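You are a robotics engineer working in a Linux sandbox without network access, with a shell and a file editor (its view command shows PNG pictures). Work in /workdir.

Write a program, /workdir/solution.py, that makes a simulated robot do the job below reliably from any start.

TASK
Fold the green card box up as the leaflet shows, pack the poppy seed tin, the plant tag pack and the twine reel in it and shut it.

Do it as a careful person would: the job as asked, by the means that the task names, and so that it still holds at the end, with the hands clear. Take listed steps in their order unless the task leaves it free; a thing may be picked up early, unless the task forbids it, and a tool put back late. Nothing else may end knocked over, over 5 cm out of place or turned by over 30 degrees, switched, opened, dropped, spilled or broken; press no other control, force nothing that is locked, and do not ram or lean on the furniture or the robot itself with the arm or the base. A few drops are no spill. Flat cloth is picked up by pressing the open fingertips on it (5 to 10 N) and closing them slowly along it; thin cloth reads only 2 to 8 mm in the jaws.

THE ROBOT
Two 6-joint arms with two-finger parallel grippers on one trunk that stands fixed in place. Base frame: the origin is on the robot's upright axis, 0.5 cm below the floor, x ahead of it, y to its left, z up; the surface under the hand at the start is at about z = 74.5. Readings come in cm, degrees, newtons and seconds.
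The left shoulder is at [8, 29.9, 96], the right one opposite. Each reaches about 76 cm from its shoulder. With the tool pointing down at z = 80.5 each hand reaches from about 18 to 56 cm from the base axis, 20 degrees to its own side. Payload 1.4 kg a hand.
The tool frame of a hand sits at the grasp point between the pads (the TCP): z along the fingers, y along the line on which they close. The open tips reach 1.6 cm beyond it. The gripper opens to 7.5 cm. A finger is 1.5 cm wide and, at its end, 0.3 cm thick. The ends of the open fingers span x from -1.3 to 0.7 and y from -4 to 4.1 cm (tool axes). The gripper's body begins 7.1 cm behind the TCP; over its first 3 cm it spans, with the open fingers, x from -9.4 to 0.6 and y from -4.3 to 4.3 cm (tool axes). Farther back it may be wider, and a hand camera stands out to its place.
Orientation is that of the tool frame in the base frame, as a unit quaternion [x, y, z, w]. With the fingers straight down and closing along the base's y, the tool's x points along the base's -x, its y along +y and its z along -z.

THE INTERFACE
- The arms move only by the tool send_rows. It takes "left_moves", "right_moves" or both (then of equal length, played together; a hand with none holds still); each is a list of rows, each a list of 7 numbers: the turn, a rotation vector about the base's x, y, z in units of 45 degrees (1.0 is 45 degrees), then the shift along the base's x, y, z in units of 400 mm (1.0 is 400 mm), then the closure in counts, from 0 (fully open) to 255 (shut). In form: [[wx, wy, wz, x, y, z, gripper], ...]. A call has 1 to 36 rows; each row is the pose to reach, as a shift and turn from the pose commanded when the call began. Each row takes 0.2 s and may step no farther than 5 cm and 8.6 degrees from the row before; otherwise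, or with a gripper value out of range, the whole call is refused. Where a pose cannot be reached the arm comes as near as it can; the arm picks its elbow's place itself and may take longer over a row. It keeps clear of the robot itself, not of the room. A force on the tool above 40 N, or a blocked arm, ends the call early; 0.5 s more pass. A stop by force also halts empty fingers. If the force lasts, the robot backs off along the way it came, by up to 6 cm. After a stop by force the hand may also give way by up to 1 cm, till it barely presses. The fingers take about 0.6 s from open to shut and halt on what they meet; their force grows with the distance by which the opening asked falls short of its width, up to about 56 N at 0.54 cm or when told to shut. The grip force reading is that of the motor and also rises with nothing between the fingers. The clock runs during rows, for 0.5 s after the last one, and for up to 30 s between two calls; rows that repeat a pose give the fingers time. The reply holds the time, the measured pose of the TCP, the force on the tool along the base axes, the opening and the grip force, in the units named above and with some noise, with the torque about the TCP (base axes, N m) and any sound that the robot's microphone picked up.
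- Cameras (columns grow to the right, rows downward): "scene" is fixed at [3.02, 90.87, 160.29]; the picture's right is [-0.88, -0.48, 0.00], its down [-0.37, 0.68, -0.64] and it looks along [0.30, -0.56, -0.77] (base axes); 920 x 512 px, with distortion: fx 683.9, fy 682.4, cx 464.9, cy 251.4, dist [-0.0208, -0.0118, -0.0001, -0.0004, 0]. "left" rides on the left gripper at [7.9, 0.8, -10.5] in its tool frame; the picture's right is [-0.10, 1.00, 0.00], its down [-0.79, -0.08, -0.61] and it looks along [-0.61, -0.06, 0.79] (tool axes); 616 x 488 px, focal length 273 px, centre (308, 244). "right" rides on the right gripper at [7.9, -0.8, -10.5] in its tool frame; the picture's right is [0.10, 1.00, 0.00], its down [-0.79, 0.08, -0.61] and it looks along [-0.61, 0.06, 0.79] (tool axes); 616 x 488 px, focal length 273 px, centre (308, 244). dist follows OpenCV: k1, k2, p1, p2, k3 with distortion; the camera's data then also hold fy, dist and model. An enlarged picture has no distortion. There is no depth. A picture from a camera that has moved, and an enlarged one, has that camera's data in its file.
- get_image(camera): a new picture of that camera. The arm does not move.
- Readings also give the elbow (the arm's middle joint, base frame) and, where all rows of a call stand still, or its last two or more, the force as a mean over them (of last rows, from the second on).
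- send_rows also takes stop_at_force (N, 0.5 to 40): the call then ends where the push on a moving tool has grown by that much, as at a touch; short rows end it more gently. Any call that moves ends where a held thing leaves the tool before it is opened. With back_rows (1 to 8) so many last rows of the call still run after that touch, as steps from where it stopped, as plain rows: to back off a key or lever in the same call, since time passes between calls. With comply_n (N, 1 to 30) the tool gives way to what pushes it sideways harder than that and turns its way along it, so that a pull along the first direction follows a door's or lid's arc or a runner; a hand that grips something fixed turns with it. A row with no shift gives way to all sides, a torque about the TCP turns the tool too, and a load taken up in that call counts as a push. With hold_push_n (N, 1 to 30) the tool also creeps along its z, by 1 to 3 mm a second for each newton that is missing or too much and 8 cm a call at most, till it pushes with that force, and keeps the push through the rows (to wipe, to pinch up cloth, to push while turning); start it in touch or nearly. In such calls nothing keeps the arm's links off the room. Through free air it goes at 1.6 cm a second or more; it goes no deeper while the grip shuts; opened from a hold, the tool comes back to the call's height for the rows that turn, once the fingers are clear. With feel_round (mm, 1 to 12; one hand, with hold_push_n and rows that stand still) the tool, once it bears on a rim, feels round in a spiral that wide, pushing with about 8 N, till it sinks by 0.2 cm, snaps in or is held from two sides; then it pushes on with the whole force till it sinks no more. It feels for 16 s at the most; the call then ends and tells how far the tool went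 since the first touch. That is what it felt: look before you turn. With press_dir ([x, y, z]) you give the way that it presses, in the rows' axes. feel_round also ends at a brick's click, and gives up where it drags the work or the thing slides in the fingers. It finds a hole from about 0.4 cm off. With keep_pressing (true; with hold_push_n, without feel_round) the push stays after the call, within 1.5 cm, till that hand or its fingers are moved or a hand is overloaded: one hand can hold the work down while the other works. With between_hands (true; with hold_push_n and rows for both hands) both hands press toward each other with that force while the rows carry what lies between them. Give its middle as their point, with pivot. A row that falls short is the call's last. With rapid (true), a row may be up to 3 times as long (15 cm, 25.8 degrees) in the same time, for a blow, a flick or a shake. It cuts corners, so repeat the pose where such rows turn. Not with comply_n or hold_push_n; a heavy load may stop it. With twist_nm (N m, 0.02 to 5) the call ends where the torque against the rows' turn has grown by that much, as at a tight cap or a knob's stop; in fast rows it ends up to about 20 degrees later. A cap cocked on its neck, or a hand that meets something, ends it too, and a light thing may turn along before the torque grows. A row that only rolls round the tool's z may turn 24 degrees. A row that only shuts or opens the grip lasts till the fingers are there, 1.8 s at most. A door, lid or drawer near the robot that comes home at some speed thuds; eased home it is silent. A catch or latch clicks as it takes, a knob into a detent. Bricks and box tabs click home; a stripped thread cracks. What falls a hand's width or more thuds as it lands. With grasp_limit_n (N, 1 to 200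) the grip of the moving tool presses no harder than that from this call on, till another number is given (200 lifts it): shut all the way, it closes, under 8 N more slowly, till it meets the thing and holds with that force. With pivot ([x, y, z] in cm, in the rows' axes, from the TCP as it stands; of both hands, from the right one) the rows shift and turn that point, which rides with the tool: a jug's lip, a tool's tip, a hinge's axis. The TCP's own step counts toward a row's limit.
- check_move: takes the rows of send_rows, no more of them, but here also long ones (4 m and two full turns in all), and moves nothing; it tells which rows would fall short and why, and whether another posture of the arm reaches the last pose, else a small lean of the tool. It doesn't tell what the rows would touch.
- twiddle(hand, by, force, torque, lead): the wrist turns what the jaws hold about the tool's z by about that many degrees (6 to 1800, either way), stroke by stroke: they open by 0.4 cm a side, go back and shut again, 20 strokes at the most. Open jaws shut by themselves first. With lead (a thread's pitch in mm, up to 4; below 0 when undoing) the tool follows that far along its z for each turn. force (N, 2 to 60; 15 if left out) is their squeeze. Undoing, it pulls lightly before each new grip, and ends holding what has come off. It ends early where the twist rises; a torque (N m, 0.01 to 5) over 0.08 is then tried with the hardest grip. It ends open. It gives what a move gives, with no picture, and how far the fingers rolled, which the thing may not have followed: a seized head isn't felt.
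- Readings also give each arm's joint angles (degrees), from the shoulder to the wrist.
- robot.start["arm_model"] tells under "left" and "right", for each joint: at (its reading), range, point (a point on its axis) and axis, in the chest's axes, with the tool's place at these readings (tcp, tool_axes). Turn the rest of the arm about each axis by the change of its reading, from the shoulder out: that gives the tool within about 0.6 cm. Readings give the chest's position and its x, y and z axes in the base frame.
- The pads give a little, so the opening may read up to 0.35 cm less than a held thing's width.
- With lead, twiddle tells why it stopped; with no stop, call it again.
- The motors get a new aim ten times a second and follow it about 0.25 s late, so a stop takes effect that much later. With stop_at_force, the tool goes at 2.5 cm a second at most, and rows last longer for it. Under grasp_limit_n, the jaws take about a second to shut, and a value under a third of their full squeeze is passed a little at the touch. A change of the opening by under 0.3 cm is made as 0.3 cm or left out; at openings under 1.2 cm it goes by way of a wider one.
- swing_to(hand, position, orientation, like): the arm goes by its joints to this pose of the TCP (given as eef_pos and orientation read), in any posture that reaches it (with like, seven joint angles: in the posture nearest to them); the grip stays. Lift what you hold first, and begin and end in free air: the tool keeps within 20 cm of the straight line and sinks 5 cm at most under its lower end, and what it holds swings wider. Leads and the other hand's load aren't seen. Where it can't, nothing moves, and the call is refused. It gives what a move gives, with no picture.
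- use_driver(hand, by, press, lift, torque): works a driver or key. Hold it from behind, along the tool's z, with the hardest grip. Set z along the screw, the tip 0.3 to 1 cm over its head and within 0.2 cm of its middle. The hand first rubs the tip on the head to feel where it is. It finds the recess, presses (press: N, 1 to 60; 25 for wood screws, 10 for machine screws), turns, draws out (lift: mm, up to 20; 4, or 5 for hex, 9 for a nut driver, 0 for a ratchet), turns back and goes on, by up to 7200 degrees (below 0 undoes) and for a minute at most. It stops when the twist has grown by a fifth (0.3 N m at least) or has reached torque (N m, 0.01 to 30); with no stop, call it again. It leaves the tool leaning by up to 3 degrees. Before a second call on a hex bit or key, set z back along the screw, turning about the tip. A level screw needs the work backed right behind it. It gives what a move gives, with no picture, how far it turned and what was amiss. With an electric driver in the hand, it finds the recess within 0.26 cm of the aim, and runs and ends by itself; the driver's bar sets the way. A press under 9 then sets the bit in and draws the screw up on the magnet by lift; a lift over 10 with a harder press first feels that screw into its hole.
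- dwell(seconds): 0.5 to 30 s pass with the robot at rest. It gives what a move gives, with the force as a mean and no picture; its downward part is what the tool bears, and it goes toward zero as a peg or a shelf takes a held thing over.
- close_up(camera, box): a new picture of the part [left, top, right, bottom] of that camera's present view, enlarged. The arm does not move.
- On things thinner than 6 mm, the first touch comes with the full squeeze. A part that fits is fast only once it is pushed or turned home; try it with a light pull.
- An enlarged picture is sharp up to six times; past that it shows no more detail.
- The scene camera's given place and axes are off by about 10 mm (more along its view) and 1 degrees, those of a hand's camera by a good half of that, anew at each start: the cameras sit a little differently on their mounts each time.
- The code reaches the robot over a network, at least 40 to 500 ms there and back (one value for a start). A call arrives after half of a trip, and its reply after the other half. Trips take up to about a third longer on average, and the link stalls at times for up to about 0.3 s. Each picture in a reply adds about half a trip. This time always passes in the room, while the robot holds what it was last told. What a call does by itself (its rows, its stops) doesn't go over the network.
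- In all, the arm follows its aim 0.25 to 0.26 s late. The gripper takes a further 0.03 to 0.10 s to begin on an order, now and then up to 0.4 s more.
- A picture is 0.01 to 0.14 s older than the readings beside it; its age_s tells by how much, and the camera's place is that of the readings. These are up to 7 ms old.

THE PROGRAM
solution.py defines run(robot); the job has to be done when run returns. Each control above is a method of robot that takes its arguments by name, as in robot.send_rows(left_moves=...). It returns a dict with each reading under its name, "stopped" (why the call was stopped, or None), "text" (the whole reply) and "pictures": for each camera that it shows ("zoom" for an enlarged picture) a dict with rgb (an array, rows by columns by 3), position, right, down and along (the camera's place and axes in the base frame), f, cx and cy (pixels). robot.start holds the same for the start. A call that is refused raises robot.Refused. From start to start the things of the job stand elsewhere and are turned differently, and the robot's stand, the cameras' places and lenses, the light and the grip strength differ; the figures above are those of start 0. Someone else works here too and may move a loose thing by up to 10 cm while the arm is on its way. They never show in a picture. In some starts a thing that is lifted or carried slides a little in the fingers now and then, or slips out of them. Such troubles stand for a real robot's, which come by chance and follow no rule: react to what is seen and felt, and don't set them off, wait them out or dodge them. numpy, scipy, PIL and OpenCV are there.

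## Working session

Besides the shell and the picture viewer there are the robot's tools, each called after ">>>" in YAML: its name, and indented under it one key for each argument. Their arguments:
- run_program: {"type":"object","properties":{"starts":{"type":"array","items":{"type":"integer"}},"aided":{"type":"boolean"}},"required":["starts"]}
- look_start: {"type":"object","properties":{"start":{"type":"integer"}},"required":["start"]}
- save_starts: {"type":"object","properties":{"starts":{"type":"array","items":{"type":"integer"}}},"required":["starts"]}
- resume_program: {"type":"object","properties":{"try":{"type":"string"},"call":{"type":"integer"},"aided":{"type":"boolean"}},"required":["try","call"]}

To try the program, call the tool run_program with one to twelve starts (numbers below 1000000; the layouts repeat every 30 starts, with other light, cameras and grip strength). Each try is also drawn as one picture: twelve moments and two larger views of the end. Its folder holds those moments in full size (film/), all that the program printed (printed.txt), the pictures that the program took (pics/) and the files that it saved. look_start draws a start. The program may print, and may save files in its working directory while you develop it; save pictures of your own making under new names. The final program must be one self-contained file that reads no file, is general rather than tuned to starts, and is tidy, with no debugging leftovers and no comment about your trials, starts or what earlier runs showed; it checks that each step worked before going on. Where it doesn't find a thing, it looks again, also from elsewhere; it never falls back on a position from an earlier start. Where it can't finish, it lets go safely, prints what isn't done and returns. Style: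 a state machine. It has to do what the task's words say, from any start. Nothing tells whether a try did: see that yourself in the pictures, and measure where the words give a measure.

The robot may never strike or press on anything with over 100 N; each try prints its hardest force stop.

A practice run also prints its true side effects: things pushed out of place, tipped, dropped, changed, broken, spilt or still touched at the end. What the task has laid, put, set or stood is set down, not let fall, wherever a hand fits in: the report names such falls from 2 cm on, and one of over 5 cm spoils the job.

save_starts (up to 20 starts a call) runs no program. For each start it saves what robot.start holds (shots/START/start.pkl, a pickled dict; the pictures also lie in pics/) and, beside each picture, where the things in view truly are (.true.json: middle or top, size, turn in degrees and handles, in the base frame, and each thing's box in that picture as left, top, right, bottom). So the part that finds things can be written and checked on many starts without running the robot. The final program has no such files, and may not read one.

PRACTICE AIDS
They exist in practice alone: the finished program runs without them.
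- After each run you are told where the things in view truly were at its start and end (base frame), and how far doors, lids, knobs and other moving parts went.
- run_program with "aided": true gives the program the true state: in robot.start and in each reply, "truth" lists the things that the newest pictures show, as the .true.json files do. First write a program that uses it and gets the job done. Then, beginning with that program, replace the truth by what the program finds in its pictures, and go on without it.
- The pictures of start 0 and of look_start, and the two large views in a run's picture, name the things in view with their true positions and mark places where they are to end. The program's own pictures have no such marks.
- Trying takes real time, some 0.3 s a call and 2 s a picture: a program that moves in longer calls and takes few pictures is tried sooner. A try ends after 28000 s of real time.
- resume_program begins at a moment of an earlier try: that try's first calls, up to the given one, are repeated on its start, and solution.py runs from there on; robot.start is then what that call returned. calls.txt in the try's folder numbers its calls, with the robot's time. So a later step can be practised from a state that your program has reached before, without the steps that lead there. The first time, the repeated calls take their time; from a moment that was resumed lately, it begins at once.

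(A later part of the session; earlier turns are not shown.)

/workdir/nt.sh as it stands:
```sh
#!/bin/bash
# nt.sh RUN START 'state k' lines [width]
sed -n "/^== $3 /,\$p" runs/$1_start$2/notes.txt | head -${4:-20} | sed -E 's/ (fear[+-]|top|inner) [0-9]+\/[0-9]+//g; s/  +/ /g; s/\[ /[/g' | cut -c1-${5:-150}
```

```bash
cd /workdir; ./nt.sh 093 19 'right_side 1' 42 135; grep -E "CAL|TRAY" runs/093_start*/notes.txt | sed -E 's/array//g; s/  +/ /g; s/runs.093_//; s/.notes.txt//' | cut -c1-210
```

```text
== right_side 1 69 t 96.1
81 bite r [-1.7 -11.6 0.6] e [-0.2 0.6 0.3] F [-6 -16 2] g 4.03 box (35.6, 21.9, 0.0, 0)
TEXT 91 ['stopped in row 1 (right hand): the arm was blocked']
FAIL right_side 91 Trouble('stopped in row 1 (right hand): the arm was blocked; the commanded pose is now the measured one')
== recover 1 91 t 125.8
108 LOOK 3 0.96 [35.5 21.7] 0 err [-0.2 -0.1] -0.2 side- 2/2
== right_side 2 108 t 146.9
118 bite r [-1.7 -11.7 0.6] e [-0.2 0.5 0.3] F [-3 -13 2] g 4.03 side- 2
126 prise r [-1.7 -11.1 2.7] e [-0.2 0. -0.5] F [-3 -14 2] g 4.03 side- 29
132 LOOK 4 0.83 [35.6 21.8] 0 err [-0.1 0.1] 0.1 side- 12/13
136 under r [-1.1 -14.4 -0. ] e [-0.1 -0.5 -0. ] F [-1 -9 11] g 0.0 side- 13 box (35.6, 21.8, 0.0, 0)
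152 first r [-0.9 -11.9 3.3] e [0.1 -0.2 -0.1] F [0 -5 -3] g 0.0 side- 57
180 over r [-1.5 -9.7 0.2] e [-0.5 -2.3 -1.8] F [-2 -10 5] g 0.0 side- 71 box (35.6, 21.7, 0.0, 0)
186 LOOK 5 0.80 [35.5 21.8] 0 err [-0.1 0.2] 0.1 side- 40/40
== right_side 3 186 t 240.4
222 over r [-1.5 -9.8 0.2] e [-0.5 -2.4 -1.8] F [-3 -11 4] g 0.0 box (35.6, 21.6, -1.0, 0)
228 LOOK 6 0.81 [35.5 21.7] 0 err [-0.1 0.2] 0.3 side- 40/40
== right_side 4 228 t 290.2
260 over r [-2. -9.8 0.1] e [-1. -2.4 -1.9] F [-3 -11 5] g 0.0 box (35.5, 21.6, -1.0, 0)
266 LOOK 7 0.80 [35.5 21.7] -1 err [-0.1 0.2] 0.2 side- 40/40
== right_side 5 266 t 337.7
300 over r [-1.8 -8.9 1. ] e [-0.8 -1.6 -1. ] F [-5 -11 8] g 0.0 side- 134 box (35.5, 21.5, -1.0, 0)
306 LOOK 8 0.77 [35.5 21.7] -1 err [-0.1 0.3] 0.3 side- 77/79
== right_side 6 306 t 386.8
FAIL right_side
END {'place_blank': 3, 'right_side': 6, 'recover': 1} right_side
start0:TRAY -4.3 -4.4
start0:CAL 0.45 [-0.63 0.39 -0. ] 1.2 [([-0.7, -0.6, 0.5, 1.8, 0.1, -1.1, 0.2, -0.4, -0.1, 0.2, 0.1, -0.3]), ([ 1. , -0.6, 0.7, -0.5, 0.3, -2.5, -0.2, -0.2, -0.3, 0.8, -0.2, 0.4])]
start0:TRAY -4.0 -4.1
start12:TRAY -8.0 -9.3
start12:CAL 0.66 [-0.74 1.04 -0.1 ] 2.0 [([-2.6, -0.3, 0.8, 2.6, -0.9, 0.3, -0.4, -0.2, -0.9, -0.5, 0.1, 0.5]), ([ 2.7, -0.5, 0.5, -1.8, 2.4, 1.3, -0. , 0.2, 0. , 0.7, -0.1, -0.1])]
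start12:TRAY -7.7 -8.3
start18:TRAY -17.7 -18.0
start18:CAL 0.46 [-0.06 -0. -0.2 ] 0.1 [([ 0.4, -0.6, 0.8, -0.3, 0.6, -2.6, -0.1, -0.6, -0.3, 0.6, -0.4, 0.1]), ([ 0.3, -0.2, 0.6, -0.1, 1.3, 0.7, -0.1, -0.5, 0.4, -0.1, 0.5, 0.8])]
start18:TRAY -18.2 -18.0
start19:TRAY -3.0 -1.4
start19:CAL 0.52 [ 0.1 -0.08 -0.11] 0.1 [([-0.3, -0.6, 0.3, 0. , -0.5, -0.4, -0. , -0.6, 0. , 0.9, -0. , -0. ]), ([-0.5, -0.1, 0.9, -0.1, -0.9, -2.7, 0. , -0.4, -0.2, -0.5, 0.6, 0.8])]
start19:TRAY -2.1 -1.5
start27:TRAY -19.1 -20.3
start27:CAL 0.75 [ 0.74 -1.02 0.02] -1.6 [([ 2. , -0.7, 0.1, -3. , 1. , -0.1, -0.3, -0.3, -0.1, 0.7, 0.5, -0.4]), ([-1.3, -0.5, 0.7, 0.1, 0.3, -4.9, -0.4, -0.4, 0.1, 0.2, -0.1, 1.1])]
start27:TRAY -21.7 -21.3
start35:TRAY 2.4 -0.8
start35:CAL 0.8 [ 0.19 0.08 -0.2 ] 0.0 [([-1.1, -0.6, 0.5, -0.7, -2.2, -1.7, -0.3, -0.6, 0.5, 0.2, -0.4, 0.1]), ([-1.4, 0. , 1.5, 1.1, -2. , 4. , 0.3, -0.7, -0.1, 0.7, -0.4, -1.1])]
start35:TRAY -0.7 -0.8
start37:TRAY -2.1 -1.5
start37:CAL 0.53 [ 0.58 -0.53 -0.04] -0.3 [([-0. , -0.6, 0.2, -1.2, -1.4, 0.6, -0.5, -0.6, 0.2, 0.9, 0.2, -0.5]), ([-0.3, -0. , 0.6, -0. , 1. , -3.9, -0. , -0.3, -0.2, -0.2, 0.1, -0.1])]
start37:TRAY -2.5 -2.0
start58:TRAY -21.0 -20.1
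start58:CAL 0.83 [-0.05 1.35 -0.15] 3.0 [([-3. , -0.1, 1. , 2.7, -0.6, -1. , 0.1, -0.1, 0.1, -0. , 0.7, 1. ]), ([ 2.4, -0.4, 0.3, -2.8, 0.7, 2.5, 0.4, -0.7, 1.2, 0.1, 0.2, -0.2])]
start58:TRAY -19.3 -18.8
```

```bash
cd /workdir; ./nt.sh 093 35 'right_side 1' 42 135
```

```text
== right_side 1 131 t 152.8
141 bite r [-1.4 -11.6 0.9] e [0.1 0.5 0.6] F [-6 -16 1] g 4.07 side- 2 box (36.6, 23.1, 0.0, 0)
151 prise r [-1.4 -11.2 2.6] e [0.1 0. -0.6] F [-2 -16 2] g 4.07 side- 25
157 LOOK 8 0.81 [36.7 23.2] 0 err [-0. 0.1] 0.2 side- 9/9
161 under r [-1.1 -14.2 0.3] e [-0.1 -0.1 0.3] F [-5 -7 3] g 0.0 side- 9 box (36.6, 23.0, 0.0, 0)
175 first r [-0.9 -11.2 4.1] e [0.1 0.6 0.5] F [-1 -5 -3] g 0.0 side- 72
199 over r [-2. -9.9 0.2] e [-1. -2.5 -1.8] F [-5 -15 6] g 0.0 side- 71
205 LOOK 9 0.34 [36.8 21.5] 0 err [0. -1.5] -0.2 side- 92/48
209 LOOK 10 0.54 [36.7 22.2] 0 err [-0.1 -0.9] 0.4 side- 76/48
== right_side 2 209 t 221.4
== left_side 1 209 t 221.4
223 bite l [-2.2 6.9 1.7] e [-0.7 -5.2 1.4] F [0 1 -1] g 4.0 side- 48 box (36.5, 23.0, 0.0, 0)
231 prise l [-1.9 7.4 3. ] e [-0.4 -3.8 -0.2] F [2 0 -2] g 4.0
237 LOOK 11 0.82 [36.6 22.6] 0 err [-0.1 -0.6] -0.4 side+ 0/0 side- 66/48
245 bite l [-1.5 12.4 0.9] e [-0. 0.2 0.6] F [0 14 2] g 4.05
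253 prise l [-2.2 7.3 2.9] e [-0.7 -3.9 -0.3] F [1 0 -2] g 3.96 box (36.5, 23.1, 0.0, 0)
259 LOOK 12 0.84 [36.6 22.7] 0 err [-0.1 -0.4] -0.2 side+ 0/0 side- 61/48
267 bite l [-1.6 12.2 0.8] e [-0.1 0.1 0.5] F [1 15 3] g 4.11
275 prise l [-2.3 7.2 2.9] e [-0.8 -4. -0.3] F [0 0 -2] g 4.0
281 LOOK 13 0.82 [36.6 22.9] 0 err [-0. -0.4] -0.3 side+ 0/0 side- 57/48
== left_side 2 281 t 296.9
295 bite l [-1.8 12.2 0.6] e [-0.3 0.1 0.3] F [1 14 2] g 4.14 box (36.5, 23.2, 0.0, 0)
303 prise l [-1.7 11.3 3.5] e [-0.2 0.1 0.3] F [0 13 3] g 4.14 side+ 38 box (36.5, 23.1, 0.0, 0)
309 LOOK 14 0.80 [36.6 22.9] 0 err [-0.1 -0.4] -0.3 side+ 17/17 side- 56/48
313 under l [-1. 13.8 0.4] e [0. 0.1 0.4] F [2 8 0] g 0.0 side+ 17
325 first l [-1. 11.7 3. ] e [0. 0.1 -0.1] F [2 7 0] g 0.0 side+ 60
347 over l [-1.1 7. 2.5] e [-0.1 -0.3 0.5] F [-1 5 10] g 0.0 side+ 143 bear+ -20 fear+ -20 box (36.5, 23.2, 1.0, 0)
353 LOOK 15 0.67 [36.5 22.8] 1 err [-0.1 -0.4] 0.2 side+ 83/85 side- 55/48 fear+ 0/-10 bear+ 0/-10
== left_side 3 353 t 363.2
== left_front_ear 1 353 t 363.2
359 pinch l [0. -9.2 3.7] e [0. 1.9 1.6] F [1 4 16] g 0.22 side+ 85 bear+ -10 fear+ -10 side- 83 box (36.5, 23.9, 1.0, 0)
369 LOOK 16 0.72 [43.8 21.2] 0 err [-0.3 -0.2] 0.1 side- 55/48 fear+ -11/-10 bear+ 0/-10
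377 stuck l [-11.3 11.2 1.9] e [-0.8 3.9 0.5] F [-1 12 6] g 3.06 side+ 35 bear+ -3 fear+ 0 side- 48 box (44.0, 21.3, 0.0, 0)
FAIL left_front_ear 377 Trouble('the card does not give way')
== recover 1 377 t 415.6
394 LOOK 17 0.70 [43.3 20.6] 1 err [-0.2 -0.1] -0.3 side+ 86/52 side- 56/48 fear+ 3/-5 bear+ 0/-6
== left_front_ear 2 394 t 433.2
398 pinch l [0.2 -11.4 2.2] e [0.2 -0.3 0.1] F [-3 2 2] g 0.0 side+ 52 bear+ -6 fear+ -5 side- 23 box (43.7, 22.3, 0.0, 0)
FAIL left_front_ear 398 Trouble('the fingers have not got hold of the card')
== recover 2 398 t 444.0
415 LOOK 18 0.71 [43.3 20.4] 1 err [-0.4 -1. ] 0.3 side+ 80/52 side- 56/36 fear+ -15/-6 bear+ 0/-7
== left_front_ear 3 415 t 462.3
```

```bash
cd /workdir; wc -l dev/*.py | tail -40; cat dev/base.py; cat dev/arm.py
```

```text
   110 dev/aid.py
   172 dev/arm.py
    48 dev/base.py
    26 dev/cal.py
    23 dev/cal1.py
    35 dev/cal2.py
    17 dev/cal3.py
    15 dev/cal4.py
    37 dev/clear.py
   109 dev/dry.py
    54 dev/dryall.py
    21 dev/e1.py
    44 dev/e2.py
    30 dev/fitcol.py
    22 dev/flapopt.py
    53 dev/flapsearch.py
    66 dev/flat.py
    88 dev/goods.py
    28 dev/gt.py
   252 dev/job.py
    44 dev/kin.py
    27 dev/layouts.py
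    17 dev/lidclear.py
    80 dev/model.py
   594 dev/ops.py
    26 dev/opt.py
     3 dev/rect.py
   223 dev/see.py
     9 dev/sub.py
    13 dev/t1.py
    13 dev/tips.py
    16 dev/top.py
    46 dev/vt.py
    14 dev/why.py
    24 dev/x1.py
    27 dev/x2.py
  2426 total
import collections
import copy
import math
import re

import cv2
import numpy as np
from scipy import ndimage
from scipy.optimize import least_squares
from scipy.spatial import cKDTree
from scipy.spatial.transform import Rotation as Rot

X, Y, Z = np.eye(3)


def rotv(v):
    return cv2.Rodrigues(np.asarray(v, float))[0]


def rot(axis, deg):
    return rotv(np.asarray(axis, float) * math.radians(deg))


def logr(R):
    return Rot.from_matrix(R).as_rotvec()


def heading(deg):
    return np.array([math.cos(math.radians(deg)), math.sin(math.radians(deg)), 0.0])


def azimuth(v):
    return math.degrees(math.atan2(v[1], v[0]))


def tool(yaw, lean=0.0, toward=0.0):
    """Fingers down with the camera side toward azimuth yaw, the wrist then leaning toward an azimuth."""
    return rot(heading(toward + 90), lean) @ rot(Z, yaw) @ np.diag([1.0, -1.0, -1.0])


def inside(poly, pts):
    a = np.asarray(poly)[None]
    b, p = np.roll(a, -1, 1), pts[:, None]
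    spans = (a[..., 1] > p[..., 1]) != (b[..., 1] > p[..., 1])
    x = a[..., 0] + (p[..., 1] - a[..., 1]) * (b[..., 0] - a[..., 0]) / (b[..., 1] - a[..., 1] + 1e-12)
    return (spans & (p[..., 0] < x)).sum(1) % 2 == 1


TIP = np.array([0.15, 0.0, 1.55])
LAG = np.array([0.2, 1.2, 0.8, 0.7, 0.65, 0.85])
SAG = np.array([0, 0, 0.4, -0.1, 0, 0])
STIFF = np.array([80.0, 80, 80, 10, 10, 10]) / 1.1
CAM_R = {h: Rot.from_matrix(np.array([[-0.0974 * s, 0.9952, 0], [-0.787, -0.0768 * s, -0.6122], [-0.6093, -0.0597 * s, 0.7907]]).T).as_matrix() for h, s in SIDE.items()}
CAM_P = {h: np.array([7.9, 0.785 * s, -10.39]) for h, s in SIDE.items()}
TIP_MARKS = np.array([[0.68, -3.85, 1.52], [0.68, 3.85, 1.52]])


def finger_surface():
    """Points on the finger whose pad faces -y, from the middle of the pad's end."""
    pts = []
    for depth in np.arange(0, 7.01, 0.2):
        back = np.interp(depth, [0, 2, 4, 6, 7], [-0.4, -1.6, -3.0, -6.0, -9.4])
        thick = np.interp(depth, [0, 2.5, 6.5], [0.28, 0.7, 2.5])
        for x in np.linspace(back, 0.6, 3 + int(2 * (0.6 - back))):
            pts += [(x - TIP[0], 0, -depth), (x - TIP[0], thick, -depth)]
    return np.array(pts)


FINGER = finger_surface()
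HAND_HULL = np.vstack([np.mgrid[-9.4:0.7:1.25, -4.3:4.4:1.07, -7.1:-7].reshape(3, -1).T,  # the gripper's body and its camera
                       np.mgrid[6.4:10.9:1.1, -2.2:2.3:1.1, -13.6:-9.1:1.1].reshape(3, -1).T]) - TIP


class Trouble(Exception):
    """A step cannot go on as planned."""


class Arm:
    def __init__(s, bot, h):
        s.bot, s.name, s.side = bot, h, SIDE[h]
        s.off, s.mount = np.zeros(6), np.zeros(6)
        s.cmd = (*s.measured(), 255 * max(0, 1 - s.opening() / 7.5))
        s.restart()

    def opening(s):
        return s.bot.last[s.name + "_opening"]

    def measured(s):
        r = s.bot.last
        return np.array(r[s.name + "_eef_pos"], float), Rot.from_quat(r[s.name + "_orientation"]).as_matrix()

    def restart(s):
        """Plan on from where the arm has got to."""
        s.aim, s.gap, s.way, s.force = s.q(), 7.5 * (1 - s.cmd[2] / 255), np.zeros(6), np.zeros(3)

    def q(s):
        return joints_of(s.bot.last, s.name)

    def tip(s, q=None):
        p, T = fk(s.name, (s.q() if q is None else q) + s.off)
        return p + T @ TIP, T

    def target(s):
        return s.tip(s.aim)

    def camera(s, q=None, off=None, mount=None):
        off = s.off if off is None else off
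        m = s.mount if mount is None else mount
        p, T = fk(s.name, (s.q() if q is None else q) + off)
        return T @ rotv(np.radians(m[:3])) @ CAM_R[s.name], p + T @ (CAM_P[s.name] + m[3:])

    def view(s):
        return View(s.bot.picture(s.name), *s.camera())

    def margin(s, p, T):
        q, m = ik(s.name, p - T @ TIP, T)
        return m if q is None else min(m, np.min(q - s.off - LOW), np.min(HIGH - q + s.off))

    def solve(s, p, T):
        if s.margin(p, T) < -2:
            raise Trouble(f"the {s.name} hand cannot reach {np.round(p)}")
        return ik(s.name, p - T @ TIP, T)[0] - s.off

    def plan(s, ways, step=2.5, turn=5.5):
        """Rows (joints, gap, force) through waypoints with p, R, gap, force; 'swing' goes by the joints."""
        q, gap, force, rows = s.aim, s.gap, s.force, []
        for w in ways:
            p, R = s.tip(q)
            p1, R1, gap1, force1 = w.get("p", p), w.get("R", R), w.get("gap", gap), np.array(w.get("force", force), float)
            rv, q1 = logr(R1 @ R.T), s.solve(p1, R1)
            n = max(w.get("n", 1), np.linalg.norm(p1 - p) / step, math.degrees(np.linalg.norm(rv)) / turn)
            if w.get("swing"):
                n = max(n / 1.3, np.abs(q1 - q).max() / 7, 1)
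            n = math.ceil(n - 1e-6)
            for t in np.arange(1, n + 1) / n:
                qt = q + (q1 - q) * t if w.get("swing") else s.solve(p + (p1 - p) * t, rotv(rv * t) @ R)
                rows.append((qt, gap + (gap1 - gap) * t, force + (force1 - force) * t))
                s.bot.planned(s, rows[-1], w)
            q, gap, force = q1, gap1, force1
        return rows

    def command(s, q, gap, force):
        """The pose to ask for so that the soft joints come to q and push with that force."""
        s.way = np.clip(s.way + (q - s.aim) / 0.15, -1, 1)
        s.aim, s.gap, s.force = q, gap, force
        p, T, points, axes = fk(s.name, q, True)
        torque = (axes * np.cross(p + T @ TIP - points, force)).sum(1) / 100
        asked = q - SAG + LAG * s.way + np.degrees(torque / STIFF)
        return (*fk(s.name, np.clip(asked, LOW + 0.5, HIGH - 0.5)), 255 * (1 - gap / 7.5))

    def shortfall(s, along, free):
        """The push that is missing to bring the fingertips to their target."""
        p, T, points, axes = fk(s.name, s.aim, True)
        J = np.cross(axes, p + T @ TIP - points)
        J, error = J @ along * free, (s.target()[0] - s.tip()[0]) @ along * free
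        return np.linalg.solve((J.T / STIFF) @ J / 100 + 0.02 * np.eye(3), error)

    def move(s, *ways, step=2.5, turn=5.5, **options):
        s.bot.play({s: s.plan(ways, step, turn)}, **options)


class Bot:
    def __init__(s, robot):
        s.robot, s.last, s.clicks = robot, robot.start, 0
        s.arms = s.left, s.right = Arm(s, "left"), Arm(s, "right")

    def planned(s, arm, row, way):
        pass

    def call(s, name, **args):
        reply = getattr(s.robot, name)(**args)
        s.clicks += reply.get("text", "").count("click")
        return reply

    def rows(s, steps):
        return {arm.name + "_moves": [[*map(float, logr(R @ arm.cmd[1].T) * 4 / math.pi), *map(float, (p - arm.cmd[0]) / 40), float(np.clip(grip, 0, 255))]
                                      for p, R, grip in (step[arm] for step in steps)] for arm in steps[0]}

    def cleared(s, steps):
        """The steps, bent outward where an arm would come too near the robot itself."""
        for _ in range(6):
            text = s.call("check_move", **s.rows(steps))["text"]
            short = {arm: [int(n) for rows in re.findall(arm.name + r" hand would fall short: row ([\d, ]*\d)", text) for n in rows.split(",")] for arm in steps[0]}
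            if not any(short.values()):
                return steps
            for arm, rows in short.items():
                for i, step in enumerate(steps, 1):
                    share = max([0] + [1 - abs(i - row) / 5 for row in rows])
                    step[arm] = (step[arm][0] + 0.6 * share * heading(35 * arm.side), *step[arm][1:])
        raise Trouble("the way is not free: " + text)

    def play(s, plans, rest=0, **options):
        """Send planned rows. Card that springs from between the fingers ends a call; the rest is then sent anew."""
        goals = [{arm: arm.command(*rows[min(i, len(rows) - 1)]) for arm, rows in plans.items()} for i in range(max(map(len, plans.values())) + rest)]
        while goals:
            steps, last = [], {arm: arm.cmd for arm in goals[0]}
            for goal in goals:
                change = {arm: (goal[arm][0] - p, logr(goal[arm][1] @ R.T), goal[arm][2] - grip) for arm, (p, R, grip) in last.items()}
                n = math.ceil(max(max(1, np.linalg.norm(dp) / 4.3, math.degrees(np.linalg.norm(dr)) / 8.2) for dp, dr, _ in change.values()) - 1e-6)
                for t in np.arange(1, n + 1) / n:
                    steps.append({arm: (last[arm][0] + dp * t, rotv(dr * t) @ last[arm][1], last[arm][2] + dg * t) for arm, (dp, dr, dg) in change.items()})
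                last = goal
            part, goals = s.cleared(steps[:36]), steps[36:]
            s.last = s.call("send_rows", **s.rows(part), **options)
            for arm, cmd in part[-1].items():
                arm.cmd = cmd
            if s.last["stopped"]:
                row = re.search(r"row (\d+).*left the tool", s.last["stopped"])
                if row:
                    goals, options = [{arm: step.get(arm, arm.cmd) for arm in s.arms} for step in steps[min(int(row[1]), len(steps) - 1):]], {}
                for arm in s.arms:
                    arm.cmd = (*arm.measured(), arm.cmd[2])
                if not row:
                    raise Trouble(s.last["stopped"])

    def wait(s, seconds):
        s.last = s.call("dwell", seconds=seconds)

    def picture(s, camera):
        return s.call("get_image", camera=camera)["pictures"][camera]
```

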